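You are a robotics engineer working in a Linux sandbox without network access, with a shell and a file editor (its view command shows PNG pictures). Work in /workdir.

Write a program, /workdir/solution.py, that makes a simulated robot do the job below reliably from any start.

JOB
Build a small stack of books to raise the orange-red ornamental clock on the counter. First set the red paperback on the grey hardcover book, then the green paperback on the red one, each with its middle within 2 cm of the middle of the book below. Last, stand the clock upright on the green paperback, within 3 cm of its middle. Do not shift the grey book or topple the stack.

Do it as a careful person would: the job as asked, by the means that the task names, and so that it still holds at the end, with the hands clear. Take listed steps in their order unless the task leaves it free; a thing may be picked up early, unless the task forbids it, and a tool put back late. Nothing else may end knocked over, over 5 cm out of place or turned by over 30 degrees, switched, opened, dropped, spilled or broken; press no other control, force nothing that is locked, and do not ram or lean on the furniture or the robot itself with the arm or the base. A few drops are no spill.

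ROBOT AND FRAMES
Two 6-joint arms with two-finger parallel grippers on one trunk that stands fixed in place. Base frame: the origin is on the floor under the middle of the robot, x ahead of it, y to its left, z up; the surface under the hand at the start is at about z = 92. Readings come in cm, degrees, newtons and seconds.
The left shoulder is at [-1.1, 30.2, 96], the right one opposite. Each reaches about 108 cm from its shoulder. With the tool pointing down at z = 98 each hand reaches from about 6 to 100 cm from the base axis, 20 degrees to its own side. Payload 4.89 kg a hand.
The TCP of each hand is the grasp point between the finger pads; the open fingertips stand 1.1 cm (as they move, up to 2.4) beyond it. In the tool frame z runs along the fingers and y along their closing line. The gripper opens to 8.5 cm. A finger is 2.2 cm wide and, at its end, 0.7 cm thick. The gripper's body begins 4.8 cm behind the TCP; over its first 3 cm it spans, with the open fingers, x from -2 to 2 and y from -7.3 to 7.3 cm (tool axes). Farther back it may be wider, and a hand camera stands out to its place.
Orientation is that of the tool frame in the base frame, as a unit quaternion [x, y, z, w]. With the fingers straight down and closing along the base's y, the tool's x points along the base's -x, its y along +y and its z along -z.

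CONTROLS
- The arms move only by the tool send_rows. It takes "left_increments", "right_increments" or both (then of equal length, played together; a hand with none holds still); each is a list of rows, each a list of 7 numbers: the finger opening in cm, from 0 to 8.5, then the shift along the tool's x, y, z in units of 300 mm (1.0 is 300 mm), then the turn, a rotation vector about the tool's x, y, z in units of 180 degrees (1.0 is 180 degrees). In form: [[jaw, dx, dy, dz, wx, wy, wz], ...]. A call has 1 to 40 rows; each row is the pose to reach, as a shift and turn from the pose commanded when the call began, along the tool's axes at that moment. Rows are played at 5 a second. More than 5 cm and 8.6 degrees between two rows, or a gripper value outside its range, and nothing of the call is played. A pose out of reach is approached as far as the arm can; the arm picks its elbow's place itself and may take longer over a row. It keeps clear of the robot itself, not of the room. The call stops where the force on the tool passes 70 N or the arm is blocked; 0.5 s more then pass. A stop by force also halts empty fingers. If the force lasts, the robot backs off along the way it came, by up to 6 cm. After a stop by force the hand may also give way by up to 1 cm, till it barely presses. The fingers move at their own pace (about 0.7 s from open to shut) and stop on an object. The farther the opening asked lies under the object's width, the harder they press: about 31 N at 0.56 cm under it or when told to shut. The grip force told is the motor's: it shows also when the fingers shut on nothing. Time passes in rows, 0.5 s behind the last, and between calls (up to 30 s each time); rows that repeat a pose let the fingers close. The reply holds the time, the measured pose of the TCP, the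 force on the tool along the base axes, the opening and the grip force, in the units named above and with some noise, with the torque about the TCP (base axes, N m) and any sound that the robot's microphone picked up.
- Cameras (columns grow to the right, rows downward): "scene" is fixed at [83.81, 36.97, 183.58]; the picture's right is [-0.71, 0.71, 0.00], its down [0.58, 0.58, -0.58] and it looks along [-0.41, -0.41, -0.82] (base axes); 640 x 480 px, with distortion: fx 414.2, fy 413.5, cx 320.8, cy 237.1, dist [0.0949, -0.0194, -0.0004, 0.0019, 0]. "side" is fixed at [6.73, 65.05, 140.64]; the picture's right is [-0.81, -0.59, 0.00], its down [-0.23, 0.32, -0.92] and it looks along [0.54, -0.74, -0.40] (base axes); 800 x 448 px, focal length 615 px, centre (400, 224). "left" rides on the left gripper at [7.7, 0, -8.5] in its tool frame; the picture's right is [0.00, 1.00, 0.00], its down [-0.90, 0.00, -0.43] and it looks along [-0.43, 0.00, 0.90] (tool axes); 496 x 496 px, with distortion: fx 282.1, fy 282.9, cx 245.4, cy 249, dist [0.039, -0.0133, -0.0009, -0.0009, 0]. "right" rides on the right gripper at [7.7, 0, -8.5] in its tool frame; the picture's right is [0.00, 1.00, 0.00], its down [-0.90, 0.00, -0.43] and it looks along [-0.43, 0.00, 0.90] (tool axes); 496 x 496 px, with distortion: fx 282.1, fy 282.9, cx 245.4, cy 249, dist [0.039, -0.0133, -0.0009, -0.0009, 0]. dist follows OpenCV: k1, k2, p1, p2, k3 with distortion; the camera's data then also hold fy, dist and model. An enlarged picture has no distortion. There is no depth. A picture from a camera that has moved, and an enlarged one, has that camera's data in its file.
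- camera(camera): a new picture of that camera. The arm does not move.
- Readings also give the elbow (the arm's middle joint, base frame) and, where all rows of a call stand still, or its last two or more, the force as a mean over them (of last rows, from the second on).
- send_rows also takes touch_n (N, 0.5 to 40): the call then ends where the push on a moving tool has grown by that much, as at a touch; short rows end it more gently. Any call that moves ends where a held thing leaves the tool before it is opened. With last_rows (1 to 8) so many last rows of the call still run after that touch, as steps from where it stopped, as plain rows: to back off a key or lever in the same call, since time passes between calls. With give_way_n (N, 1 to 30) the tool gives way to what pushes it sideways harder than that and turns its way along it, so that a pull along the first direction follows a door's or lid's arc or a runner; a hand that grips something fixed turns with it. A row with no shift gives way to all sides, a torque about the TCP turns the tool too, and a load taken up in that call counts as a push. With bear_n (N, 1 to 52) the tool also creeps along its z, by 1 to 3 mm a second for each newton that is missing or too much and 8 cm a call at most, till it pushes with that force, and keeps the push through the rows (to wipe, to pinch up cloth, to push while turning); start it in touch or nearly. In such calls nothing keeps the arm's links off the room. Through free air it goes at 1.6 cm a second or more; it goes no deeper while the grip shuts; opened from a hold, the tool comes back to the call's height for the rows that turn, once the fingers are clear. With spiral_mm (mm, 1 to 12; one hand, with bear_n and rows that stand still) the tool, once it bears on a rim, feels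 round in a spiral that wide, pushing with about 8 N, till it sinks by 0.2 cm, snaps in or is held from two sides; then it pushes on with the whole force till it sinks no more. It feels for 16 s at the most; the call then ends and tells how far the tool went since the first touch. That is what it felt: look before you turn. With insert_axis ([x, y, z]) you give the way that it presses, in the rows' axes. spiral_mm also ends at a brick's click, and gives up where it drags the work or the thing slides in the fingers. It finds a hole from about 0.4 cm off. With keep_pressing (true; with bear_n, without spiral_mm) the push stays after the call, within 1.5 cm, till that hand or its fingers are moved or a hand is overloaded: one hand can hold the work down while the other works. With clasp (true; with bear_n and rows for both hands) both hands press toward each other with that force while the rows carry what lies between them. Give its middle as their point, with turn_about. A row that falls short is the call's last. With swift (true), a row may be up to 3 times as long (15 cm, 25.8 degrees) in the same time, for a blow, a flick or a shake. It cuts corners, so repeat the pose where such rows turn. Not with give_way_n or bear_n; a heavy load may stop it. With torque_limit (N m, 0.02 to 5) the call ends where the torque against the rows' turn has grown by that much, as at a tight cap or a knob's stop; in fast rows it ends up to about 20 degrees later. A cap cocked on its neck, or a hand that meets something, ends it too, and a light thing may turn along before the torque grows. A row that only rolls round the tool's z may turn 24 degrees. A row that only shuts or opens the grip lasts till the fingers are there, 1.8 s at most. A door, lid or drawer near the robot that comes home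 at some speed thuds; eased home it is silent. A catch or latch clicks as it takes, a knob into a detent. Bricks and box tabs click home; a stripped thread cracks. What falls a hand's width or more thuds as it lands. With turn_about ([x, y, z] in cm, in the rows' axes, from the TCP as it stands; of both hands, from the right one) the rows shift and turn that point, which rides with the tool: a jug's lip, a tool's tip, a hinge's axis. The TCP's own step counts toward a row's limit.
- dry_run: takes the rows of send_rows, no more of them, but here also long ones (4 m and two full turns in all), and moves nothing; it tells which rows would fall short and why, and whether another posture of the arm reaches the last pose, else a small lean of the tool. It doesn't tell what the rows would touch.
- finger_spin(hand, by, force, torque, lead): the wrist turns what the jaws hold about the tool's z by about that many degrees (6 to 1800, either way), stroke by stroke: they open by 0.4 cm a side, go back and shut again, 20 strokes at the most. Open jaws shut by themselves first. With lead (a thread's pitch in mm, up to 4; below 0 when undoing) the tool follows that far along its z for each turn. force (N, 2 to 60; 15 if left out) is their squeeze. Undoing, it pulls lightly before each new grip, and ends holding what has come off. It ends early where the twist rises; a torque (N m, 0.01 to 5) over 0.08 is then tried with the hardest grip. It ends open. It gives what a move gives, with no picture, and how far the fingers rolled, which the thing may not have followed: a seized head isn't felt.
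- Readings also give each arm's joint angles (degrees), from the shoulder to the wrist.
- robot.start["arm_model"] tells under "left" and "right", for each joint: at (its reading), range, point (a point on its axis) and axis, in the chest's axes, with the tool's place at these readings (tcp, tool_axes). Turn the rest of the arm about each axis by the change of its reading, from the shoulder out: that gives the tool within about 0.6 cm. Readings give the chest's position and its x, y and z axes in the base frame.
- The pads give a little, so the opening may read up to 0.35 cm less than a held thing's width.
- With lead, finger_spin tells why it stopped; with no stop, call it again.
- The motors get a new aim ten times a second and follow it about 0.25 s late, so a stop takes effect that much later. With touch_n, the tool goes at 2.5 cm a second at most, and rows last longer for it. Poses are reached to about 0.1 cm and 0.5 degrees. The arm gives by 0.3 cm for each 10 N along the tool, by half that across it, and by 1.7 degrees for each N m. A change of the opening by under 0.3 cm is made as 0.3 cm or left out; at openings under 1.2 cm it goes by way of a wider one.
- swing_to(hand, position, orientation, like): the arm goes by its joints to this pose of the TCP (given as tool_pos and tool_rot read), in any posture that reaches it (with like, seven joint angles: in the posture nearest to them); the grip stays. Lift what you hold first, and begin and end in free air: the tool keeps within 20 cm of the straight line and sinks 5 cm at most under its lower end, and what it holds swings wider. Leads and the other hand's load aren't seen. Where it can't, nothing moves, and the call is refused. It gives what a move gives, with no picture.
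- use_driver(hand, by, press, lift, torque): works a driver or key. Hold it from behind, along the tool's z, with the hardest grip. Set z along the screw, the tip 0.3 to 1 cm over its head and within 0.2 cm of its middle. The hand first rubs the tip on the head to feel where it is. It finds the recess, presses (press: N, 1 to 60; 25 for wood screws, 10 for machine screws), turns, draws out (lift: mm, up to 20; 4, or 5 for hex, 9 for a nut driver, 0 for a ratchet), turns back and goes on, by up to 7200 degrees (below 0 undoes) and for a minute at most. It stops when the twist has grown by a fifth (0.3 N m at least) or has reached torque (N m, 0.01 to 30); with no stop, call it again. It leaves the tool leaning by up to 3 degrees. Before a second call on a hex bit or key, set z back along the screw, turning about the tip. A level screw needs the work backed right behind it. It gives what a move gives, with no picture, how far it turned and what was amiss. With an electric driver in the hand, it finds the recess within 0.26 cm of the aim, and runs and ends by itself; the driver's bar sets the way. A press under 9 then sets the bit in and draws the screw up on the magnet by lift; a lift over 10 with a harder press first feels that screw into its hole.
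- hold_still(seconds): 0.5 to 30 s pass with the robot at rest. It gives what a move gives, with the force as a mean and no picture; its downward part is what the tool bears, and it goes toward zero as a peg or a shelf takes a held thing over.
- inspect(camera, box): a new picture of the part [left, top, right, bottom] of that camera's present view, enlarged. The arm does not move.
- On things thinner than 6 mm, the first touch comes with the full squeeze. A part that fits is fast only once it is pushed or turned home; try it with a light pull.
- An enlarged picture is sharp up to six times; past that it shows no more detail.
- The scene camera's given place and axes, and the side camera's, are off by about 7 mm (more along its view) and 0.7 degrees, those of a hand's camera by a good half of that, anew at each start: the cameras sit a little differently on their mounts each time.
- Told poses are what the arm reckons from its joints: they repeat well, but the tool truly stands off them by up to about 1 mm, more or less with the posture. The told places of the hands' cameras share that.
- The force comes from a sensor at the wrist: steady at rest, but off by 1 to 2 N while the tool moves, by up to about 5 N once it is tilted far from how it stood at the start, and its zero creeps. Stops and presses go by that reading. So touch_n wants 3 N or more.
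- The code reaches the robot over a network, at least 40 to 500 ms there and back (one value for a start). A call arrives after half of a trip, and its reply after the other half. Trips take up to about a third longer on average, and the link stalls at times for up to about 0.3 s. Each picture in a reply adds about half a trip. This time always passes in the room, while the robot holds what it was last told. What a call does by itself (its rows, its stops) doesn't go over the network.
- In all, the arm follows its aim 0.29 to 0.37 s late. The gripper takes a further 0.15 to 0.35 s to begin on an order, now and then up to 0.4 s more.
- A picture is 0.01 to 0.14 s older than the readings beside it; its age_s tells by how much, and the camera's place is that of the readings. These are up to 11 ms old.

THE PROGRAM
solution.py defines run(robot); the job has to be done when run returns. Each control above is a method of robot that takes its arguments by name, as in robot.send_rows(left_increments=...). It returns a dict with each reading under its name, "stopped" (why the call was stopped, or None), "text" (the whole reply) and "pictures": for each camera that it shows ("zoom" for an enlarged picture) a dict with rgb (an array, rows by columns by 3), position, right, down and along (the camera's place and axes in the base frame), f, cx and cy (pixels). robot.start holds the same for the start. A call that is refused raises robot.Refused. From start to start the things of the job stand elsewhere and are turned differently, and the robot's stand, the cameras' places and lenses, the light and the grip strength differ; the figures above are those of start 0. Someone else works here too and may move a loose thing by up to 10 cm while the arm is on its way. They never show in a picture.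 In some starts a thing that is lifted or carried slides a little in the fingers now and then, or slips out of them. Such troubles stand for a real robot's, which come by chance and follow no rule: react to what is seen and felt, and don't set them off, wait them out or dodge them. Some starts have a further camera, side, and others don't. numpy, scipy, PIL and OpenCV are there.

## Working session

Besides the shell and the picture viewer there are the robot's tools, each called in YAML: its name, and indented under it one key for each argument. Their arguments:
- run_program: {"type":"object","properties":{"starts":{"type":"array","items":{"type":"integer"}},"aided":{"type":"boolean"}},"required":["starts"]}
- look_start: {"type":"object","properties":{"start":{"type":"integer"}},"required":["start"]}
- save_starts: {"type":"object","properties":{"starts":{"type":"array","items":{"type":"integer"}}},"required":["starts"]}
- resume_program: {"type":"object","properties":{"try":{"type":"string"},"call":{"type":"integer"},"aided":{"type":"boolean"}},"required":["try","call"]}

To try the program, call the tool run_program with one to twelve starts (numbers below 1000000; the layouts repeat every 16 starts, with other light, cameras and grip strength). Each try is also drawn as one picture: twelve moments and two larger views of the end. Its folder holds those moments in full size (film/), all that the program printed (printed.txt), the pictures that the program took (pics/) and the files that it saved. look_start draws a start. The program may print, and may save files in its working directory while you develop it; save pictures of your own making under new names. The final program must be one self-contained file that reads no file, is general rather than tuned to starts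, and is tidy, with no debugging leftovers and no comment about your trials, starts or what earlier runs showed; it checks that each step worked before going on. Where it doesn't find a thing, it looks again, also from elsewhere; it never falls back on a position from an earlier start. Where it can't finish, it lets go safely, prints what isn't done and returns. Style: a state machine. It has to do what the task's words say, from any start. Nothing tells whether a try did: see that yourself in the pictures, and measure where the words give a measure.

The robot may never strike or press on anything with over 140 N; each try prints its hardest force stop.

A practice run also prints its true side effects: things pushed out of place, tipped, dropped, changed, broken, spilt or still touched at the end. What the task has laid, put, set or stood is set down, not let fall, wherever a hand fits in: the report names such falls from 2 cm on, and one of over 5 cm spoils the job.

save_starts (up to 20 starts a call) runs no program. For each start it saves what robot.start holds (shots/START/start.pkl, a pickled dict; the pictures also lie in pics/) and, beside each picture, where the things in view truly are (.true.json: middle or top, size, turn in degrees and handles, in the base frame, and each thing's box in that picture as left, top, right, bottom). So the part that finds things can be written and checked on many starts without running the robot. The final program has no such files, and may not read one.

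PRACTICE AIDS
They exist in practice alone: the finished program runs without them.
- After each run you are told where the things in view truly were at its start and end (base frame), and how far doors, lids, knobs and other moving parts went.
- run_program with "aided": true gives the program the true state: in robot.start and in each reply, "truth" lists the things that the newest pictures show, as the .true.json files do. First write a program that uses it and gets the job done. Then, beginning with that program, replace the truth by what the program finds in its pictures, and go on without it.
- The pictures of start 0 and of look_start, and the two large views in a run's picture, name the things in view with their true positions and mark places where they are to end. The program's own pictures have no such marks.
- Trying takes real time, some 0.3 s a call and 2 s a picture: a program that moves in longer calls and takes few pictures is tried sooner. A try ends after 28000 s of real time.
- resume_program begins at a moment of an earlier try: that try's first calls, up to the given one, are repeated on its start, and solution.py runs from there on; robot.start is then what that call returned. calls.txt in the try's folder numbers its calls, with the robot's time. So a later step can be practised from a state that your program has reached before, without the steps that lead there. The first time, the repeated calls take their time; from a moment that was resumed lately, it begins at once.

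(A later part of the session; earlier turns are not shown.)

View /tmp/a.png

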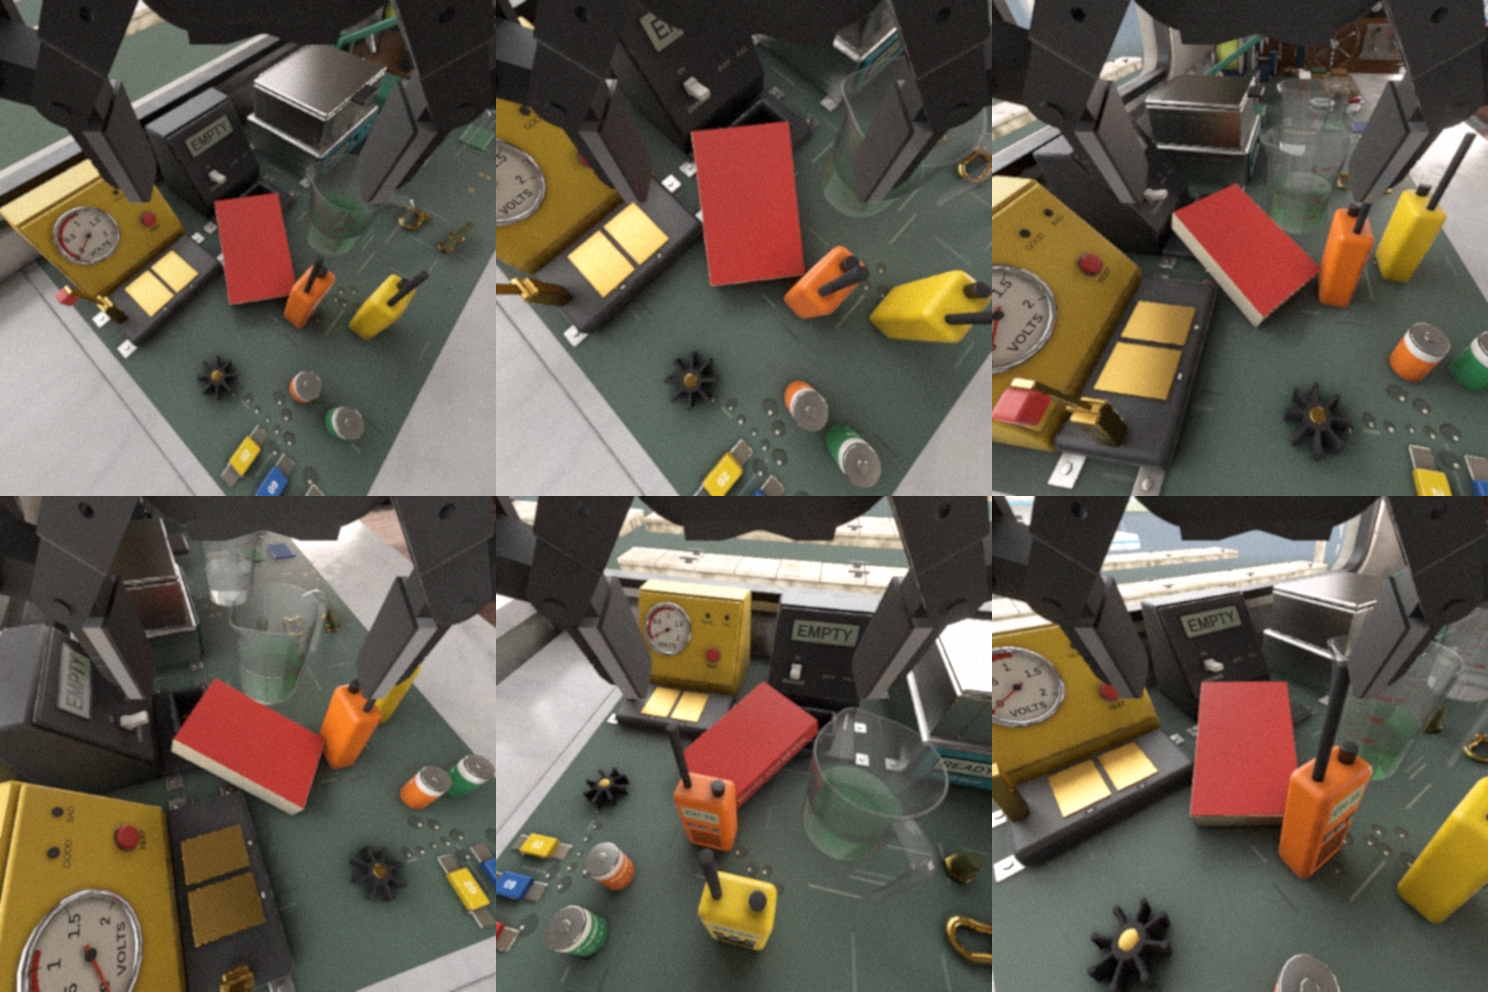

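```bash
cd /workdir/dev; ls -la; cat p1_geom.py; cat p2_arm.py
```

```text
total 88
drwxr-xr-x 2 agent agent  4096 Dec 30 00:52 .
drwxr-xr-x 7 agent agent  4096 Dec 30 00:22 ..
-rw-r--r-- 1 agent agent  3275 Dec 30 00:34 base.py
-rw-r--r-- 1 agent agent   494 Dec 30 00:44 data.py
-rw-r--r-- 1 agent agent   912 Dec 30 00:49 draw.py
-rw-r--r-- 1 agent agent  2087 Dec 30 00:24 e1.py
-rw-r--r-- 1 agent agent   347 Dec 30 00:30 e2.py
-rw-r--r-- 1 agent agent   885 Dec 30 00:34 e3.py
-rw-r--r-- 1 agent agent  2482 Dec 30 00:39 e4.py
-rw-r--r-- 1 agent agent   781 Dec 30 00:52 e5.py
-rw-r--r-- 1 agent agent   543 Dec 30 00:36 mont.py
-rw-r--r-- 1 agent agent  3518 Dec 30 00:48 p1_geom.py
-rw-r--r-- 1 agent agent  6089 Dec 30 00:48 p2_arm.py
-rw-r--r-- 1 agent agent 20409 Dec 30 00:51 p3_vision.py
-rw-r--r-- 1 agent agent  1478 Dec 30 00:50 t_clock.py
-rw-r--r-- 1 agent agent  1476 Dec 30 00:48 t_vis.py
-rw-r--r-- 1 agent agent  1592 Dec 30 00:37 vis.py
"""Stack the red and the green paperback on the grey hardcover and stand the clock on top.

Lengths are in cm and angles in degrees; a pose is a 4x4 matrix in the base frame.

The things are found by fitting their outlines to the pictures.  A standing book and the clock
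are taken by their thickness with one hand; a lying book is wider than the jaws, so both hands
clasp it.  A state machine looks at the scene after every step and chooses the first step that
is not done yet, which also makes up for things that were moved or have slipped.
"""
import itertools
import math

import cv2
import numpy as np
from scipy.spatial.transform import Rotation

HANDS = ("left", "right")
AHEAD, LEFT, UP = np.eye(3)
COUNTER = 92.0
OPEN = 8.5
CAMERA_PLACE = np.array([7.7, 0.0, -8.5])
CAMERA_AXES = np.column_stack([[0, 1, 0], [-0.9016, 0, -0.4326], [-0.4326, 0, 0.9016]])


# ------------------------------------------------------------------------------------ geometry

def unit(v):
    v = np.asarray(v, float)
    return v / np.maximum(np.linalg.norm(v, axis=-1, keepdims=True), 1e-9)


def level(v):
    """The horizontal part of a vector."""
    return np.asarray(v, float) * [1, 1, 0]


def sin(degrees):
    return np.sin(np.radians(degrees))


def cos(degrees):
    return np.cos(np.radians(degrees))


def angle(a, b):
    return math.degrees(math.acos(np.clip(unit(a) @ unit(b), -1, 1)))


def turn(axis, degrees):
    return Rotation.from_rotvec(unit(axis) * math.radians(degrees)).as_matrix()


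def axes(z, y):
    """The rotation whose z axis is z and whose y axis is nearest to y."""
    z = unit(z)
    y = unit(y - z * (y @ z))
    return np.column_stack([np.cross(y, z), y, z])


def pose(place, rotation):
    result = np.eye(4)
    result[:3, :3] = rotation
    result[:3, 3] = place
    return result


def moved(start, shift):
    return pose(start[:3, 3] + shift, start[:3, :3])


def turned(start, rotation, about):
    return pose(about + rotation @ (start[:3, 3] - about), rotation @ start[:3, :3])


def to_base(frame, points):
    return points @ frame[:3, :3].T + frame[:3, 3]


def to_frame(frame, points):
    return (points - frame[:3, 3]) @ frame[:3, :3]


def apart(a, b):
    """Distance and angle between two poses."""
    trace = np.sum(a[:3, :3] * b[:3, :3])
    return (float(np.linalg.norm(a[:3, 3] - b[:3, 3])),
            math.degrees(math.acos(np.clip((trace - 1) / 2, -1, 1))))


def line(waypoints, step=2.0, swing=5.0):
    """Poses along straight lines through the waypoints, without the first one."""
    result = []
    for a, b in zip(waypoints, waypoints[1:]):
        distance, rotation = apart(a, b)
        count = max(1, math.ceil(distance / step), math.ceil(rotation / swing))
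        share = np.arange(1, count + 1)[:, None] / count
        vector = Rotation.from_matrix(a[:3, :3].T @ b[:3, :3]).as_rotvec()
        part = np.tile(np.eye(4), (count, 1, 1))
        part[:, :3, :3] = a[:3, :3] @ Rotation.from_rotvec(share * vector).as_matrix()
        part[:, :3, 3] = a[:3, 3] + share * (b[:3, 3] - a[:3, 3])
        result.append(part)
    return np.concatenate(result)


def box_distance(frame, half, points):
    """Signed distance of points from a box."""
    beyond = np.abs(to_frame(frame, points)) - half
    return np.linalg.norm(np.maximum(beyond, 0), axis=-1) + np.minimum(beyond.max(-1), 0)


def fingertip(opening):
    """How far the fingertips stand beyond the TCP."""
    return float(np.interp(opening, [0, 3, 5, 6.5, OPEN], [2.4, 2.35, 2.1, 1.8, 1.1]))


# ---------------------------------------------------------------------------------------- arms

class Arm:
    """Kinematics of one arm (elbow up, wrist down) and its body as a set of balls."""

    TURNING = [0, 1, 3, 4, 5, 6]

    def __init__(self, hand, start):
        model = start["arm_model"][hand]
        points = np.array(model["point"]) + start["chest position"]
        tcp = np.array(model["tcp"]) + start["chest position"]
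        joint_axes = np.array(model["axis"])
        self.side = 1.0 if hand == "left" else -1.0
        self.limits = np.array(model["range"], float)[self.TURNING]
        self.base = points[0]
        inward = -self.side * joint_axes[1]
        self.shoulder = (points[1] - self.base) @ inward
        self.elbow = (points[3] - self.base) @ inward
        self.offset = (points[5] - self.base) @ inward
        self.upper = np.linalg.norm(np.cross(points[3] - points[1], inward))
        self.fore = np.linalg.norm(np.cross(points[4] - points[3], inward))
        self.wrist = abs((points[6] - points[5]) @ joint_axes[5])
        self.tool = abs((tcp - points[5]) @ joint_axes[6])

    def _plane(self, heading):
        zero = np.zeros_like(heading)
        out = np.stack([cos(heading), sin(heading), zero], -1)
        return out, self.side * np.stack([sin(heading), -cos(heading), zero], -1)

    def _chain(self, joints):
        q = [joints[:, [i]] for i in range(6)]
        out, inward = self._plane(-self.side * joints[:, 0])
        elbow = self.base + self.upper * (sin(q[1]) * out + cos(q[1]) * UP)
        wrist = elbow + self.fore * (sin(q[1] + q[2]) * out + cos(q[1] + q[2]) * UP)
        pitch = q[1] + q[2] - q[3]
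        link = cos(pitch) * out - sin(pitch) * UP
        z = -(cos(pitch) * UP + sin(pitch) * out) * sin(q[4]) + inward * cos(q[4])
        x = -link * cos(q[5]) + self.side * np.cross(z, link) * sin(q[5])
        tool = np.tile(np.eye(4), (len(joints), 1, 1))
        tool[:, :3, :3] = np.stack([x, np.cross(z, x), z], -1)
        tool[:, :3, 3] = wrist + self.offset * inward + self.wrist * link + self.tool * z
        return inward, elbow, wrist, link, tool

    def poses(self, joints):
        return self._chain(np.atleast_2d(joints))[-1]

    def joints(self, poses):
        """Joint angles for tool poses; nan where a pose is not comfortably in reach."""
        poses = np.asarray(poses).reshape(-1, 4, 4)
        x, z = poses[:, :3, 0], poses[:, :3, 2]
        centre = poses[:, :3, 3] - self.tool * z - self.base
        with np.errstate(invalid="ignore"):
            aside = np.arcsin(self.offset / np.hypot(centre[:, 0], centre[:, 1]))
            heading = np.degrees(np.arctan2(centre[:, 1], centre[:, 0]) + self.side * aside)
            out, inward = self._plane(heading)
            yaw = np.degrees(np.arccos(np.sum(z * inward, -1)))
            pitch = np.degrees(np.arctan2(-np.sum(z * out, -1), -z[:, 2]))
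            link = cos(pitch)[:, None] * out - sin(pitch)[:, None] * UP
            wrist = centre - self.wrist * link
            far, high = np.sum(wrist * out, -1), wrist[:, 2]
            elbow = np.degrees(np.arccos((far ** 2 + high ** 2 - self.upper ** 2 - self.fore ** 2)
                                         / (2 * self.upper * self.fore)))
            lean = np.degrees(np.arctan2(far, high) - np.arctan2(
                self.fore * sin(elbow), self.upper + self.fore * cos(elbow)))
            roll = np.degrees(np.arctan2(self.side * np.sum(x * np.cross(z, link), -1),
                                         -np.sum(x * link, -1)))
            joints = np.stack([-self.side * heading, lean, elbow, lean + elbow - pitch, yaw, roll], -1)
            fine = (np.all((joints > self.limits[:, 0] + 4) & (joints < self.limits[:, 1] - 4), -1)
                    & (elbow > 14) & (np.abs(yaw - 90) < 68) & (np.degrees(aside) < 50))
        joints[~fine] = np.nan
        return joints

    def follow(self, poses):
        """Joint angles along a path, or None if the arm cannot follow it in one sweep."""
        joints = self.joints(poses)
        if np.isnan(joints).any() or (len(joints) > 1 and np.abs(np.diff(joints, axis=0)).max() > 30):
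            return None
        return joints

    @staticmethod
    def gripper(opening):
        """Balls (x, y, z, radius) in the tool frame; the first twelve are the fingers."""
        tip, pad = fingertip(opening), opening / 2
        balls = [(x, s * (pad + 0.35), tip - back, 0.55)
                 for s in (-1, 1) for x in (-0.55, 0.55) for back in (0.55, 1.7, 2.9)]
        for s in (-1, 1):
            balls += [(0, s * (pad + 1.5), tip - 5.3, 1.7), (0, s * (4.3 + 0.13 * opening), -7.5, 1.9)]
        return np.array(balls + [(0, 0, -7.4, 2.6), (0, 0, -11, 4.0), (-3, 0, -10, 2.4),
                                 (8.2, 0, -9.6, 2.2), (5.5, 0, -11.5, 2.0)])

    def balls(self, joints, opening):
        """Centres (pose, ball, 3) and radii of the body: the gripper first, the shoulder last."""
        inward, elbow, wrist, link, tool = self._chain(np.atleast_2d(joints))
        gripper = self.gripper(opening)
        centres = [np.einsum("nij,bj->nbi", tool[:, :3, :3], gripper[:, :3]) + tool[:, None, :3, 3]]
        radii = [gripper[:, 3]]
        bend = wrist + self.offset * inward
        head = bend + self.wrist * link
        shoulder = self.base + self.shoulder * inward
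        limbs = [(head + 10 * tool[:, :3, 2], head - 2 * tool[:, :3, 2], 4.2, 4),
                 (head, bend - link, 4.2, 3),
                 (bend, wrist - inward, 4.3, 4),
                 (wrist + self.elbow * inward, elbow + self.elbow * inward, 4.2, 9),
                 (elbow + 3 * inward, elbow + (self.shoulder + 1) * inward, 6.0, 3),
                 (elbow + self.shoulder * inward, shoulder, 5.5, 8),
                 (shoulder, self.base + 0 * inward, 6.3, 3)]
        for a, b, radius, count in limbs:
            centres.append(a[:, None] + np.linspace(0, 1, count)[:, None] * (b - a)[:, None])
            radii.append(np.full(count, radius))
        return np.concatenate(centres, 1), np.concatenate(radii)
```

```bash
cd /workdir/dev; cat p3_vision.py
```

```text
# -------------------------------------------------------------------------------------- shapes

class Shape:
    """A slab: x runs along its height, y along its width and z through its thickness."""

    def __init__(self, size, tint, faces, spacing):
        self.half = np.array(size) / 2
        self.tint = tint
        self.faces = [np.array(corners, float) for corners, _ in faces]
        self.tinted = np.array([tinted for _, tinted in faces])
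        spans = np.array([np.cross(f, np.roll(f, -1, 0)).sum(0) / 2 for f in self.faces])
        self.areas, self.normals = np.linalg.norm(spans, axis=1), unit(spans)
        self.middles = np.array([f.mean(0) for f in self.faces])
        self.vertices = np.concatenate(self.faces)
        self.ends = np.cumsum([0] + [len(f) for f in self.faces])
        self.corners = self.half * np.array(list(itertools.product((-1, 1), repeat=3)))
        points, runs, owners = [], [], []
        for index, face in enumerate(self.faces):
            for a, b in zip(face, np.roll(face, -1, 0)):
                count = max(1, round(np.linalg.norm(b - a) / spacing))
                points += [a + (b - a) * (i + 0.5) / count for i in range(count)]
                runs += [(b - a) / count] * count
                owners += [index] * count
        self.points, self.runs, self.owners = np.array(points), np.array(runs), np.array(owners)

    def bottom(self, frame):
        return to_base(frame, self.corners)[:, 2].min()

    def top(self, frame):
        return to_base(frame, self.corners)[:, 2].max()


def prism(outline, back, front):
    """Front, back and side faces over a counter-clockwise outline."""
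    sides = [[(*a, back), (*b, back), (*b, front), (*a, front)]
             for a, b in zip(outline, outline[1:] + outline[:1])]
    return [[(*p, front) for p in outline], [(*p, back) for p in outline[::-1]]] + sides


def book_shape(size, tint):
    """The covers, the spine (at -y) and the tail (at -x) carry the tint, the other edges do not."""
    x, y, z = np.array(size) / 2
    faces = prism([(-x, -y), (x, -y), (x, y), (-x, y)], -z, z)
    return Shape(size, tint, [(f, bool(tint) and i not in (3, 4)) for i, f in enumerate(faces)], 1.8 if tint else 2.6)


def clock_shape():
    """The scalloped case with its white dial, which faces +z."""
    side = [(17.3, 1.3), (17.0, 2.4), (15.5, 3.5), (14.6, 4.7), (13.1, 5.0), (12.0, 5.8), (10.9, 5.4),
            (9.8, 5.8), (8.5, 5.0), (7.1, 4.8), (6.4, 3.8), (4.7, 3.9), (4.0, 6.0), (1.8, 5.4),
            (0.0, 6.0), (0.0, 3.2), (0.8, 1.9)]
    outline = [(18.2, 0.0)] + side + [(height, -width) for height, width in side[::-1]]
    faces = prism([(height - 9.3, width) for height, width in outline], -2.0, 1.9)
    dial = [(1.65 + 3.6 * cos(a), 3.6 * sin(a), 2.2) for a in range(0, 360, 20)]
    return Shape((18.6, 12.6, 4.8), "red", [(f, True) for f in faces] + [(dial, False)], 2.2)


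SHAPES = {"green": book_shape((17.5, 11.0, 3.0), "green"),
          "red": book_shape((17.5, 11.0, 3.4), "red"),
          "clock": clock_shape(),
          "grey": book_shape((23.5, 16.0, 3.2), None)}


# -------------------------------------------------------------------------------------- seeing

class View:
    """One picture with its camera, its colour maps and the robot's body as it stood."""

    def __init__(self, picture, on_hand, balls):
        self.place = np.array(picture["position"], float)
        self.axes = np.column_stack([picture["right"], picture["down"], picture["along"]])
        self.focal = np.array([picture["f"], picture.get("fy", picture["f"])], float)
        self.centre = np.array([picture["cx"], picture["cy"]], float)
        self.dist = np.array(picture.get("dist", np.zeros(5)), float)
        self.error = (0.35, 0.006) if on_hand else (0.8, 0.014)
        centres, radii = balls
        outside = np.linalg.norm(centres - self.place, axis=1) > radii + 0.3
        self.balls, self.radii = centres[outside] - self.place, radii[outside]
        rgb = cv2.GaussianBlur(np.asarray(picture["rgb"], np.float32)[..., :3], (0, 0), 0.8)
        self.size = np.array(rgb.shape[1::-1])
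        log = np.log(rgb + 8)
        cast = (log - log[..., 1:2])[::4, ::4]
        neutral = (np.abs(cast).max(-1) < 0.2) & (rgb[::4, ::4, 1] > 70)
        if neutral.any():
            log -= np.median(cast[neutral], 0)
        red, green, blue = cv2.split(log)
        self.tones = cv2.merge([green, 1.5 * (red - green), 1.5 * (blue - green)])
        self.tints = {"red": np.clip((red - np.maximum(green, blue) - 0.1) / 0.45, 0, 1),
                      "green": np.clip((np.minimum(green - red, 2 * (green - blue)) - 0.08) / 0.3, 0, 1)}

    def project(self, points):
        local = (points - self.place) @ self.axes
        flat = np.clip(local[..., :2] / np.maximum(local[..., 2:], 0.1), -1.6, 1.6)
        x, y = flat[..., 0], flat[..., 1]
        k1, k2, p1, p2, k3 = self.dist
        r = x * x + y * y
        scale = 1 + r * (k1 + r * (k2 + r * k3))
        bent = np.stack([x * scale + 2 * p1 * x * y + p2 * (r + 2 * x * x),
                         y * scale + p1 * (r + 2 * y * y) + 2 * p2 * x * y], -1)
        return bent * self.focal + self.centre

    def ray(self, pixel):
        matrix = np.array([[self.focal[0], 0, self.centre[0]], [0, self.focal[1], self.centre[1]], [0, 0, 1]])
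        x, y = cv2.undistortPoints(np.array([[pixel]], float), matrix, self.dist)[0, 0]
        return unit(self.axes @ [x, y, 1])

    def scale(self, point):
        """Pixels to the cm at a point."""
        return self.focal[0] / max((point - self.place) @ self.axes[:, 2], 5.0)

    def doubt(self, point):
        """How far, in cm at a point, the camera's mounting may put it off."""
        return math.hypot(self.error[0], self.error[1] * np.linalg.norm(point - self.place))

    def sees(self, points, others):
        """Which points are in the picture and hidden neither by the robot nor by the other things."""
        pixels = self.project(points)
        rays = points - self.place
        seen = np.all((pixels > 3) & (pixels < self.size - 4), -1) & (rays @ self.axes[:, 2] > 2)
        length = np.linalg.norm(rays, axis=1, keepdims=True)
        along = (rays / length) @ self.balls.T
        miss = np.sum(self.balls ** 2, 1) - along ** 2
        seen &= ~np.any((along > 0) & (along < length + 0.5) & (miss < (self.radii + 0.35) ** 2), 1)
        for name, frame in others.items():
            origin, local = to_frame(frame, self.place), rays @ frame[:3, :3] + 1e-9
            a, b = (-SHAPES[name].half - origin) / local, (SHAPES[name].half - origin) / local
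            enter, leave = np.minimum(a, b).max(1), np.maximum(a, b).min(1)
            seen &= ~((enter < leave) & (enter > 0) & (enter < 1 - 0.8 / length[:, 0]))
        return seen


def sample(image, pixels):
    flat = pixels.reshape(len(pixels), -1, 2).astype(np.float32)
    values = cv2.remap(image, flat[..., 0], flat[..., 1], cv2.INTER_LINEAR, borderMode=cv2.BORDER_REPLICATE)
    return values.reshape(pixels.shape[:-1] + image.shape[2:])


def outline(shape, frame, view, others):
    """Where a view should show edges of a shape.

    Gives their points, pixels, runs and normals in the picture, and whether each is a border
    of the tint; the normal then points out of the tinted area.
    """
    eye = to_frame(frame, view.place)
    facing = np.sum(shape.normals * (eye - shape.middles), 1) > 0
    vertices = view.project(to_base(frame, shape.vertices))
    origin = np.maximum(vertices.min(0), 0) - 5
    extent = np.minimum(vertices.max(0), view.size) + 5 - origin
    if extent.min() < 12:
        return None
    labels = np.zeros((2 * extent[::-1]).astype(int), np.uint8)
    drawn = np.round(32 * (vertices - origin)).astype(np.int32)
    for i in np.flatnonzero(facing):
        cv2.fillPoly(labels, [drawn[shape.ends[i]:shape.ends[i + 1]]], 1 if shape.tinted[i] else int(i) + 2, shift=4)
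    chosen = facing[shape.owners]
    points = to_base(frame, shape.points[chosen])
    pixels = view.project(points)
    runs = view.project(points + shape.runs[chosen] @ frame[:3, :3].T / 2) - pixels
    normals = unit(runs[:, ::-1] * [1, -1])
    sides = []
    for step in (-1.5, 1.5):
        cell = np.clip(np.round(2 * (pixels + step * normals - origin)).astype(int), 0,
                       np.array(labels.shape[::-1]) - 1)
        sides.append(labels[cell[:, 1], cell[:, 0]])
    border = (sides[0] == 1) != (sides[1] == 1)
    normals[sides[1] == 1] *= -1
    keep = (sides[0] != sides[1]) & (np.linalg.norm(runs, axis=1) > 0.5) & view.sees(points, others)
    if keep.sum() < 4:
        return None
    return points[keep], pixels[keep], runs[keep], normals[keep], border[keep]


def edge_strength(shape, view, pixels, runs, normals, border, steps):
    """Strength, from 0 to 1, of the expected kind of edge at each step along the normals."""
    along = np.linspace(-0.8, 0.8, 5)[:, None] * runs[:, None, None]
    middle = pixels[:, None, None] + steps[:, None, None] * normals[:, None, None] + along
    across = max(1.0, steps[1] - steps[0]) * normals[:, None, None]
    change = sample(view.tones, middle + across) - sample(view.tones, middle - across)
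    contrast = np.linalg.norm(change.mean(2), axis=-1)
    strength = contrast / (contrast + 0.06)
    if shape.tint:
        tint = view.tints[shape.tint]
        fall = (sample(tint, middle - across) - sample(tint, middle + across)).mean(2)
        strength = np.where(border[:, None], np.maximum(fall, 0) / (np.abs(fall) + 0.25), strength)
    return strength


def find_edges(shape, view, edges, shift, reach):
    """Offset in pixels and strength of the best edge within reach pixels of each expected one."""
    _, pixels, runs, normals, border = edges
    steps = np.linspace(-reach, reach, 2 * min(math.ceil(reach), 14) + 1)
    strength = edge_strength(shape, view, pixels + shift, runs, normals, border, steps)
    inner = strength[:, 1:-1]
    peaks = inner * (inner >= strength[:, :-2]) * (inner >= strength[:, 2:])
    best = np.argmax(peaks * np.exp(-0.7 * (steps[1:-1] / reach) ** 2), 1)
    rows = np.arange(len(best))
    before, at, after = (strength[rows, best + i] for i in range(3))
    nudge = np.clip((after - before) / np.maximum(2 * (2 * at - before - after), 1e-6), -0.5, 0.5)
    return steps[best + 1] + nudge * (steps[1] - steps[0]), peaks[rows, best]


class Fit:
    """A shape's pose fitted to the edges in some views, and how well it agrees with them."""

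    RESTING = (50, 50, 1e-3, 1e-3, 1e-3, 200)
    FREE = (50, 50, 20, 40, 40, 200)

    def __init__(self, name, frame, views, others, reach=2.5, freedom=RESTING, freedom_axes=None):
        """freedom: how far, in cm and degrees, the pose may move along and about freedom_axes."""
        self.shape, self.frame, self.views, self.others = SHAPES[name], frame, views, others
        self.basis = np.eye(3) if freedom_axes is None else freedom_axes
        self.spread = np.array(freedom, float) * np.repeat([1, math.pi / 180], 3)
        self.change = np.zeros(6 + 2 * len(views))
        while reach > 0.5:
            self._improve(reach)
            reach *= 0.65
        self._improve(0.5)
        self._improve(0.4)
        self._judge()

    def _edges(self):
        for i, view in enumerate(self.views):
            edges = outline(self.shape, self.frame, view, self.others)
            if edges:
                yield slice(6 + 2 * i, 8 + 2 * i), view, view.scale(self.frame[:3, 3]), edges

    def _improve(self, reach):
        """One robust least-squares step on the pose and on a small shift of each picture."""
        middle = self.frame[:3, 3]
        prior = np.concatenate([self.spread] + [[view.doubt(middle)] * 2 for view in self.views]) ** -2
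        slopes, offsets, weights, widths = [], [], [], []
        for shift, view, scale, edges in self._edges():
            points, pixels, _, normals, border = edges
            span = max(3.0, scale * math.hypot(reach, view.doubt(middle) * min(reach, 2.0)))
            offset, strength = find_edges(self.shape, view, edges, scale * self.change[shift], span)
            push = np.stack([np.sum((view.project(points + 0.01 * a) - pixels) * normals, 1) * 100
                             for a in np.eye(3)], 1)
            slope = np.zeros((len(points), len(prior)))
            slope[:, :3] = push @ self.basis
            slope[:, 3:6] = np.cross(points - middle, push) @ self.basis
            slope[:, shift] = scale * normals
            noise = math.hypot(1.0, 0.12 * scale)
            trust = np.where(border | (self.shape.tint is None), 1.0, 0.4 if reach < 1.2 else 0.05)
            slopes.append(slope)
            offsets.append(offset)
            weights.append(trust * strength ** 2 / noise ** 2)
            widths.append(np.full(len(points), max(noise, 0.3 * span)))
        if not slopes:
            return
        slopes, offsets, weights, widths = map(np.concatenate, (slopes, offsets, weights, widths))
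        weight = weights
        for _ in range(4):
            step = np.linalg.solve(slopes.T @ (weight[:, None] * slopes) + np.diag(prior),
                                   slopes.T @ (weight * offsets) - prior * self.change)
            weight = weights / (1 + ((offsets - slopes @ step) / widths) ** 2) ** 2
        self.change += step
        rotation = Rotation.from_rotvec(self.basis @ step[3:6]).as_matrix()
        self.frame = pose(middle + self.basis @ step[:3], rotation @ self.frame[:3, :3])

    def _judge(self):
        """quality: the share of the expected outline that the pictures show; seen: its length."""
        hits = self.seen = 0.0
        for shift, view, scale, edges in self._edges():
            _, pixels, runs, normals, border = edges
            slack = math.hypot(1.2, 0.15 * scale)
            offset, strength = find_edges(self.shape, view, edges, scale * self.change[shift], 3 * slack)
            found = np.clip(strength / 0.45, 0, 1) * np.exp(-0.5 * (offset / slack) ** 4)
            if self.shape.tint:
                inside = pixels + scale * self.change[shift] - 2 * slack * normals
                found *= np.where(border, np.clip(2.5 * sample(view.tints[self.shape.tint], inside[:, None])[:, 0], 0, 1), 1)
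            length = 2 * np.linalg.norm(runs, axis=1) / scale
            length *= np.where(border | (self.shape.tint is None), 1.0, 0.25)
            astray = np.linalg.norm(self.change[shift]) / view.doubt(self.frame[:3, 3])
            hits += found @ length / (1 + (astray / 4) ** 6)
            self.seen += length.sum()
        self.quality = hits / (self.seen + 4)


def resting_poses(name):
    """The ways a thing can rest on a level top, at the origin."""
    ways = [axes(AHEAD, -LEFT)] + [turn(AHEAD, roll) for roll in (0, 90, 180, 270)]
    return [pose(UP * (np.abs(way[2]) @ SHAPES[name].half), way) for way in ways]


def blobs(view, tint):
    """Ray and solid angle of each patch of a tint, largest first."""
    mask = cv2.morphologyEx((view.tints[tint] > 0.7).astype(np.uint8), cv2.MORPH_OPEN, np.ones((3, 3)))
    count, _, stats, middles = cv2.connectedComponentsWithStats(mask)
    order = sorted(range(1, count), key=lambda i: -stats[i, cv2.CC_STAT_AREA])[:6]
    return [(view.ray(middles[i]), stats[i, cv2.CC_STAT_AREA] / view.focal.prod()) for i in order]


def rough_match(shape, frame, view, others):
    """How well a shape covers a patch of its tint in one view, without fitting."""
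    edges = outline(shape, frame, view, others)
    if not edges:
        return 0.0
    _, pixels, runs, normals, border = edges
    scale = view.scale(frame[:3, 3])
    probes = pixels[:, None] + scale * np.array([-1.2, -0.5, 0.7, 1.6])[:, None] * normals[:, None]
    length = border * 2 * np.linalg.norm(runs, axis=1) / scale
    return float(length @ (sample(view.tints[shape.tint], probes) @ [0.5, 0.5, -0.5, -0.5]) / (length.sum() + 10))


def tinted_guesses(name, views, others, floor, count=7):
    """The poses on a top at the height floor that best explain the patches of a thing's tint."""
    shape, guesses = SHAPES[name], []
    ways = [turned(way, turn(UP, yaw), way[:3, 3]) for way in resting_poses(name) for yaw in range(0, 360, 20)]
    for view in views:
        for ray, size in blobs(view, shape.tint):
            distance = (floor + 5 - view.place[2]) / min(ray[2], -1e-3)
            spot = view.place + distance * ray
            if not (12 < size * distance ** 2 < 700 and 10 < spot[0] < 120 and abs(spot[1]) < 130):
                continue
            tried = []
            for way in ways:
                shown = shape.areas * shape.tinted * np.maximum(-(shape.normals @ way[:3, :3].T) @ ray, 0)
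                if not 0.5 < shown.sum() / (size * distance ** 2) < 3:
                    continue
                middle = to_base(way, shown @ shape.middles / shown.sum()) + floor * UP
                frame = moved(way, floor * UP + view.place + ray * (middle[2] - view.place[2]) / ray[2] - middle)
                tried.append((rough_match(shape, frame, view, others), frame))
            tried.sort(key=lambda guess: -guess[0])
            guesses += [(match + np.mean([rough_match(shape, frame, v, others) for v in views]), frame)
                        for match, frame in tried[:8]]
    chosen = []
    for _, frame in sorted(guesses, key=lambda guess: -guess[0]):
        if all(d > 4 or a > 25 for d, a in (apart(frame, other) for other in chosen)):
            chosen.append(frame)
    return chosen[:count]


def plain_guesses(name, views, others, floor, count=5):
    """The poses of a lying book whose top rectangle shows best in the pictures, seen from above."""
    half, cell = SHAPES[name].half, 0.5
    xs, ys = np.arange(5, 125, cell), np.arange(-80, 80, cell)
    grid = np.stack(np.broadcast_arrays(xs[:, None], ys, floor + 2 * half[2]), -1)
    layers = []
    for view in views:
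        coarse = grid[::2, ::2]
        seen = view.sees(coarse.reshape(-1, 3), others).reshape(coarse.shape[:2])
        seen = cv2.erode(cv2.resize(seen.astype(np.float32), grid.shape[1::-1]), np.ones((5, 5)))
        top = cv2.GaussianBlur(sample(view.tones[..., 0].copy(), view.project(grid)), (0, 0), 0.7)
        layers.append((np.gradient(top), seen))
    cover = sum(seen for _, seen in layers)
    yaws, ridges = np.arange(0, 180, 5), []
    for yaw in yaws:
        kernel = np.zeros((11, 11), np.float32)
        for t in np.linspace(-5, 5, 21):
            kernel[round(5 + t * cos(yaw)), round(5 + t * sin(yaw))] += 1 / 21
        total = 0.1
        for (dx, dy), seen in layers:
            contrast = np.abs(cv2.filter2D((dy * cos(yaw) - dx * sin(yaw)).astype(np.float32), -1, kernel))
            total = total + seen * cv2.dilate(contrast / (contrast + 0.025), np.ones((3, 3)))
        ridges.append(total / (cover + 0.5))
    pad, scores = 40, []

    def stripe(ridge, along, across, length, offset):
        cells = np.round((np.linspace(-1, 1, 9)[:, None] * length * along + offset * across) / cell).astype(int) + pad
        return np.mean([ridge[i:i + len(xs) - 2 * pad, j:j + len(ys) - 2 * pad] for i, j in cells], 0)

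    for i, yaw in enumerate(yaws):
        u, v = np.array([cos(yaw), sin(yaw)]), np.array([-sin(yaw), cos(yaw)])
        sides = [stripe(ridge, a, b, length - 2, sign * offset) - stripe(ridge, a, b, length - 4, sign * (offset - 4))
                 for ridge, a, b, length, offset in ((ridges[i], u, v, half[0], half[1]),
                                                     (ridges[(i + 18) % 36], v, u, half[1], half[0]))
                 for sign in (-1, 1)]
        scores.append(np.mean(sides, 0) + 0.7 * np.min(sides, 0))
    scores, guesses = np.array(scores), []
    for _ in range(count):
        k, i, j = np.unravel_index(np.argmax(scores), scores.shape)
        guesses.append(pose([xs[i + pad], ys[j + pad], floor + half[2]], turn(UP, yaws[k])))
        scores[:, max(i - 3, 0):i + 4, max(j - 3, 0):j + 4] = -1
    return guesses


def search(name, views, others, floor):
    """The best fit of a thing resting anywhere on a top at the height floor, or None."""
    guess = tinted_guesses if SHAPES[name].tint else plain_guesses
    fits = [Fit(name, frame, views, others, 3.0 if SHAPES[name].tint else 1.2)
            for frame in guess(name, views, others, floor)]
    return max(fits, key=lambda fit: fit.quality * fit.seen / (fit.seen + 25), default=None)
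```

```bash
cd /workdir/dev; cat base.py; cat e4.py; cat t_vis.py; cat draw.py; cat data.py
```

```text
import math, numpy as np
from scipy.spatial.transform import Rotation as Rot
UP=np.array([0,0,1.])
def unit(v):
    v=np.asarray(v,float); return v/np.linalg.norm(v)
def rot(axis,deg):
    return Rot.from_rotvec(unit(axis)*math.radians(deg)).as_matrix()
def frame(z,y):
    z=unit(z); y=np.asarray(y,float); y=unit(y-z*(y@z)); return np.column_stack([np.cross(y,z),y,z])
def pose(p,R):
    T=np.eye(4); T[:3,:3]=R; T[:3,3]=p; return T
def blend(A,B,s):
    w=Rot.from_matrix(A[:3,:3].T@B[:3,:3]).as_rotvec()
    return pose(A[:3,3]*(1-s)+B[:3,3]*s, A[:3,:3]@Rot.from_rotvec(w*s).as_matrix())
def gap(A,B):
    return np.linalg.norm(A[:3,3]-B[:3,3]), math.degrees(Rot.from_matrix(A[:3,:3].T@B[:3,:3]).magnitude())
class Bot:
    def __init__(s,robot):
        s.r=robot; s.last=robot.start; s.jaw={h:min(8.5,robot.start[h+'_grip_width']) for h in('left','right')}
        s.truth={}; s.upd(robot.start)
    def upd(s,r):
        if 'left_tool_pos' in r: s.last=r
        for t in r.get('truth',[]) if isinstance(r.get('truth',[]),list) else r['truth']['things']:
            if 'size' in t:
                n={3.4:'red',3.2:'grey',3.0:'green',12.6:'clock'}.get(t['size'][0])
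                if n: s.truth[n]=t
        return r
    def T(s,h):
        return pose(s.last[h+'_tool_pos'],Rot.from_quat(s.last[h+'_tool_rot']).as_matrix())
    def rows(s,h,path,jaws,T0=None):
        Ti=np.linalg.inv(s.T(h) if T0 is None else T0); out=[]
        for P,j in zip(path,jaws):
            D=Ti@P
            out.append([float(j)]+list(D[:3,3]/30)+list(Rot.from_matrix(D[:3,:3]).as_rotvec()/math.pi))
        return out
    def go(s,goal,jaw=None,step=3.5,turn=7,hold=0,show=True,**kw):
        jaw=jaw or {}
        n=1
        for h,G in goal.items():
            d,a=gap(s.T(h),G); n=max(n,math.ceil(d/step),math.ceil(a/turn))
        paths={h:[blend(s.T(h),G,(i+1)/n) for i in range(n)]+[G]*hold for h,G in goal.items()}
        return s.play(paths,jaw,show,**kw)
    def play(s,paths,jaw=None,show=True,**kw):
        s.jaw.update(jaw or {})
        n=len(next(iter(paths.values())))
        for i in range(0,n,40):
            a={h+'_increments':s.rows(h,p[i:i+40],[s.jaw[h]]*40) for h,p in paths.items()}
            r=s.upd(s.r.send_rows(**a,**kw))
            if show: s.show(r,paths)
            if r['stopped']: break
        return r
    def show(s,r,hs=('left','right')):
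        print('t',r['t'],'stop',r['stopped'],'pics',list(r.get('pictures',{})))
        for h in hs: print('  ',h,r[h+'_tool_pos'],'F',r[h+'_force'],'Tq',r[h+'_torque'],'w',r[h+'_grip_width'],'q',r[h+'_joint angles'])
        ex=[l for l in r['text'].split('\n') if not l.startswith(('left_','right_','t:','chest','left joints','right joints','stopped'))]
        if ex: print('   TEXT',ex)
    def tr(s,*names):
        for n in names:
            t=s.truth.get(n); print('   truth',n,t and (t['centre'],t['yaw'],t['tilt'],t['foot_top_z']))
CAM_P=np.array([7.7,0,-8.5]); CAM_R=np.column_stack([[0,1,0],[-0.9016,0,-0.4326],[-0.4326,0,0.9016]])
def cam_pose(eye,target,right):
    a=unit(np.array(target,float)-eye); r=np.array(right,float); r=unit(r-a*(r@a)); C=np.column_stack([r,np.cross(a,r),a])
    R=C@CAM_R.T
    R=Rot.from_matrix(R).as_matrix()
    return pose(np.array(eye,float)-R@CAM_P,R)
def run(robot):
    b=Bot(robot); h='right'
    def look(*n):
        b.upd(robot.camera(camera='scene')); b.upd(robot.camera(camera='left')); b.tr(*n)
    b.go({'left':cam_pose([48,32,118],[48,-4,98],[1,0,0])})
    X=np.array([1.,0,0])
    R0=frame(-UP,X)
    c=np.array(b.truth['red']['centre'])
    b.go({h:pose(c+UP*14,R0)})
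    look('red'); c=np.array(b.truth['red']['centre'])
    b.go({h:pose(c+UP*14,R0)})
    depth=1.0
    b.go({h:pose(c+UP*(8.75-depth),R0)},step=1,touch_n=5)
    b.go({h:b.T(h)},jaw={h:0},hold=1)
    b.go({h:pose(c+UP*(8.75-depth+5),R0)},step=1,hold=3)
    look('red','grey')
    G=np.array(b.truth['grey']['centre'])+UP*1.6
    E=G+X*8.75
    def held(t,up):
        t=math.radians(t); z=X*math.cos(t)-UP*math.sin(t); y=X*math.sin(t)+UP*math.cos(t)
        return pose(E+UP*up-z*(17.5-depth)+y*1.7,frame(z,y))
    b.go({h:held(35,3)},step=2,turn=5,hold=2)
    look('red')
    b.go({h:held(35,-1)},step=0.2,touch_n=3)
    look('red')
    b.go({h:b.T(h)},jaw={h:6},hold=3)
    look('red')
    def rest(a,ins,t,jaw=6):
        a=math.radians(a); N=E-X*17.5*math.cos(a)+UP*17.5*math.sin(a)
        t=math.radians(t); z=X*math.cos(t)-UP*math.sin(t); y=X*math.sin(t)+UP*math.cos(t)
        return pose(N+z*(ins-1.8)+y*jaw/2,frame(z,y))
    for a,ins,t in((25,2.8,38),(15,2.6,40),(10,2.2,40),(7,1.4,40),(4.5,0.7,40),(2.8,0,40),(2.8,-2,40)):
        b.go({h:rest(a,ins,t)},step=0.5,hold=1)
        look('red','grey')
    T=b.T(h); T[:3,3]+=[-2,0,20]; b.go({h:T})
    c=np.array(b.truth['clock']['centre']); yaw=math.radians(b.truth['clock']['yaw'])
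    w=np.array([math.cos(yaw),math.sin(yaw),0]); n=np.cross(w,UP)
    b.go({h:pose([55,-20,125],frame(-UP,-n))},jaw={h:7.5})
    b.go({h:pose(c+UP*14,frame(-UP,-n))})
    look('clock');c=np.array(b.truth['clock']['centre'])
    b.go({h:pose(c+UP*14,frame(-UP,-n))})
    robot.camera(camera='right')
    b.go({h:pose(c+UP*6.3,frame(-UP,-n))},step=1,touch_n=5)
    b.go({h:b.T(h)},jaw={h:0},hold=1)
    look('clock');robot.camera(camera='right')
    b.go({h:pose(c+UP*9.3,frame(-UP,-n))},step=1,hold=3)
    look('clock')
    b.go({h:pose(c+UP*16.3-X*10,frame(-UP,-n))},step=1,hold=3)
    look('clock')
    r=np.array(b.truth['red']['centre'])
    b.go({h:pose(r+UP*(1.7+15.6+2),frame(-UP,-n))},step=2,hold=3)
    look('clock')
    b.go({h:pose(r+UP*(1.7+15.6-1),frame(-UP,-n))},step=0.2,touch_n=4)
    b.go({h:b.T(h)},jaw={h:7.5},hold=1)
    T=b.T(h); T[:3,3]+=[0,0,12]; b.go({h:T})
    look('clock','red','grey')
import sys,time
exec(''.join(open(f).read() for f in('p1_geom.py','p2_arm.py','p3_vision.py')))
from data import shot,ALL
def mkviews(d,cams=None):
    arms={h:Arm(h,d) for h in HANDS}
    B=[arms[h].balls(np.array(d[h+'_joint angles'])[Arm.TURNING],d[h+'_grip_width']) for h in HANDS]
    balls=(np.concatenate([b[0][0] for b in B]),np.concatenate([b[1] for b in B]))
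    return [View(p,c in HANDS,balls) for c,p in d['pictures'].items() if not cams or c in cams]
def err(n,F,t):
    e=F[:3,3]-t['centre']
    ax=F[:3,0] if n in('grey','green') else (F[:3,2] if n=='red' else np.cross(UP,F[:3,2]))
    ye=(math.degrees(math.atan2(ax[1],ax[0]))-t['yaw']+90)%180-90
    return e,ye
if __name__=='__main__':
    np.set_printoptions(precision=2,suppress=True,linewidth=170,sign=' ')
    d,_=shot(0); a=Arm('left',d); print(vars(a))
    for h in HANDS:
        a=Arm(h,d); q=np.array([[45.1,1.8,123.6,170.4,125.5,119.7],[-11.5,5.3,99.7,97.3,60.6,-105.7]]); T=a.poses(q); print(T[:,:3,3],a.joints(T))
    for s in ([int(x) for x in sys.argv[1:]] or ALL):
        d,th=shot(s); V=mkviews(d); found={}; out=f'{s:3d} '; t0=time.time()
        for n in SHAPES:
            f=search(n,V,found,92)
            if f is None: out+=f'{n} none | '; continue
            e,ye=err(n,f.frame,th[n]); out+=f'{n} {e[0]:5.1f} {e[1]:5.1f} {e[2]:4.1f} {ye:5.1f} q{f.quality:.2f} {f.seen:3.0f} | '
            if f.quality>0.4: found[n]=f.frame
        print(out,f'{time.time()-t0:.1f}s',flush=True)
def draw_fit(fit,pics,size=300):
    from PIL import Image
    ims=[]
    for shift,view,scale,edges in fit._edges():
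        rgb=pics[fit.views.index(view)]
        _,px,runs,nrm,border=edges; px=px+scale*fit.change[shift]
        c=view.project(fit.frame[:3,3]); R=scale*(np.linalg.norm(fit.shape.half)+3); k=size/(2*R)
        M=np.array([[k,0,-k*(c[0]-R)],[0,k,-k*(c[1]-R)]]); im=cv2.warpAffine(rgb,M,(size,size),flags=cv2.INTER_CUBIC)
        slack=math.hypot(1.2,0.15*scale)
        off,st=find_edges(fit.shape,view,edges,scale*fit.change[shift],3*slack)
        for p,r,n,b,o,s_ in zip(px,runs,nrm,border,off,st):
            a=M@np.r_[p-r*.8,1]; e=M@np.r_[p+r*.8,1]
            good=abs(o)<slack and s_>0.3
            cv2.line(im,tuple(a.round().astype(int)),tuple(e.round().astype(int)),((0,255,0) if b else (0,255,255)) if good else (0,0,255),1)
        ims.append(Image.fromarray(im))
    return ims
import json,glob,pickle,math,numpy as np
def shot(s):
    d=pickle.load(open(f'/workdir/shots/{s}/start.pkl','rb')); th={}
    for f in glob.glob(f'/workdir/shots/{s}/pics/*.true.json'):
        for t in json.load(open(f))['things']:
            if 'size' in t:
                n={(3.4,11):'red',(3.2,16):'grey',(3.0,11):'green',(12.6,4.8):'clock'}.get(tuple(t['size'][:2]))
                if n: th[n]=t
    return d,th
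ALL=sorted(int(p.split('/')[-1]) for p in glob.glob('/workdir/shots/*'))
```

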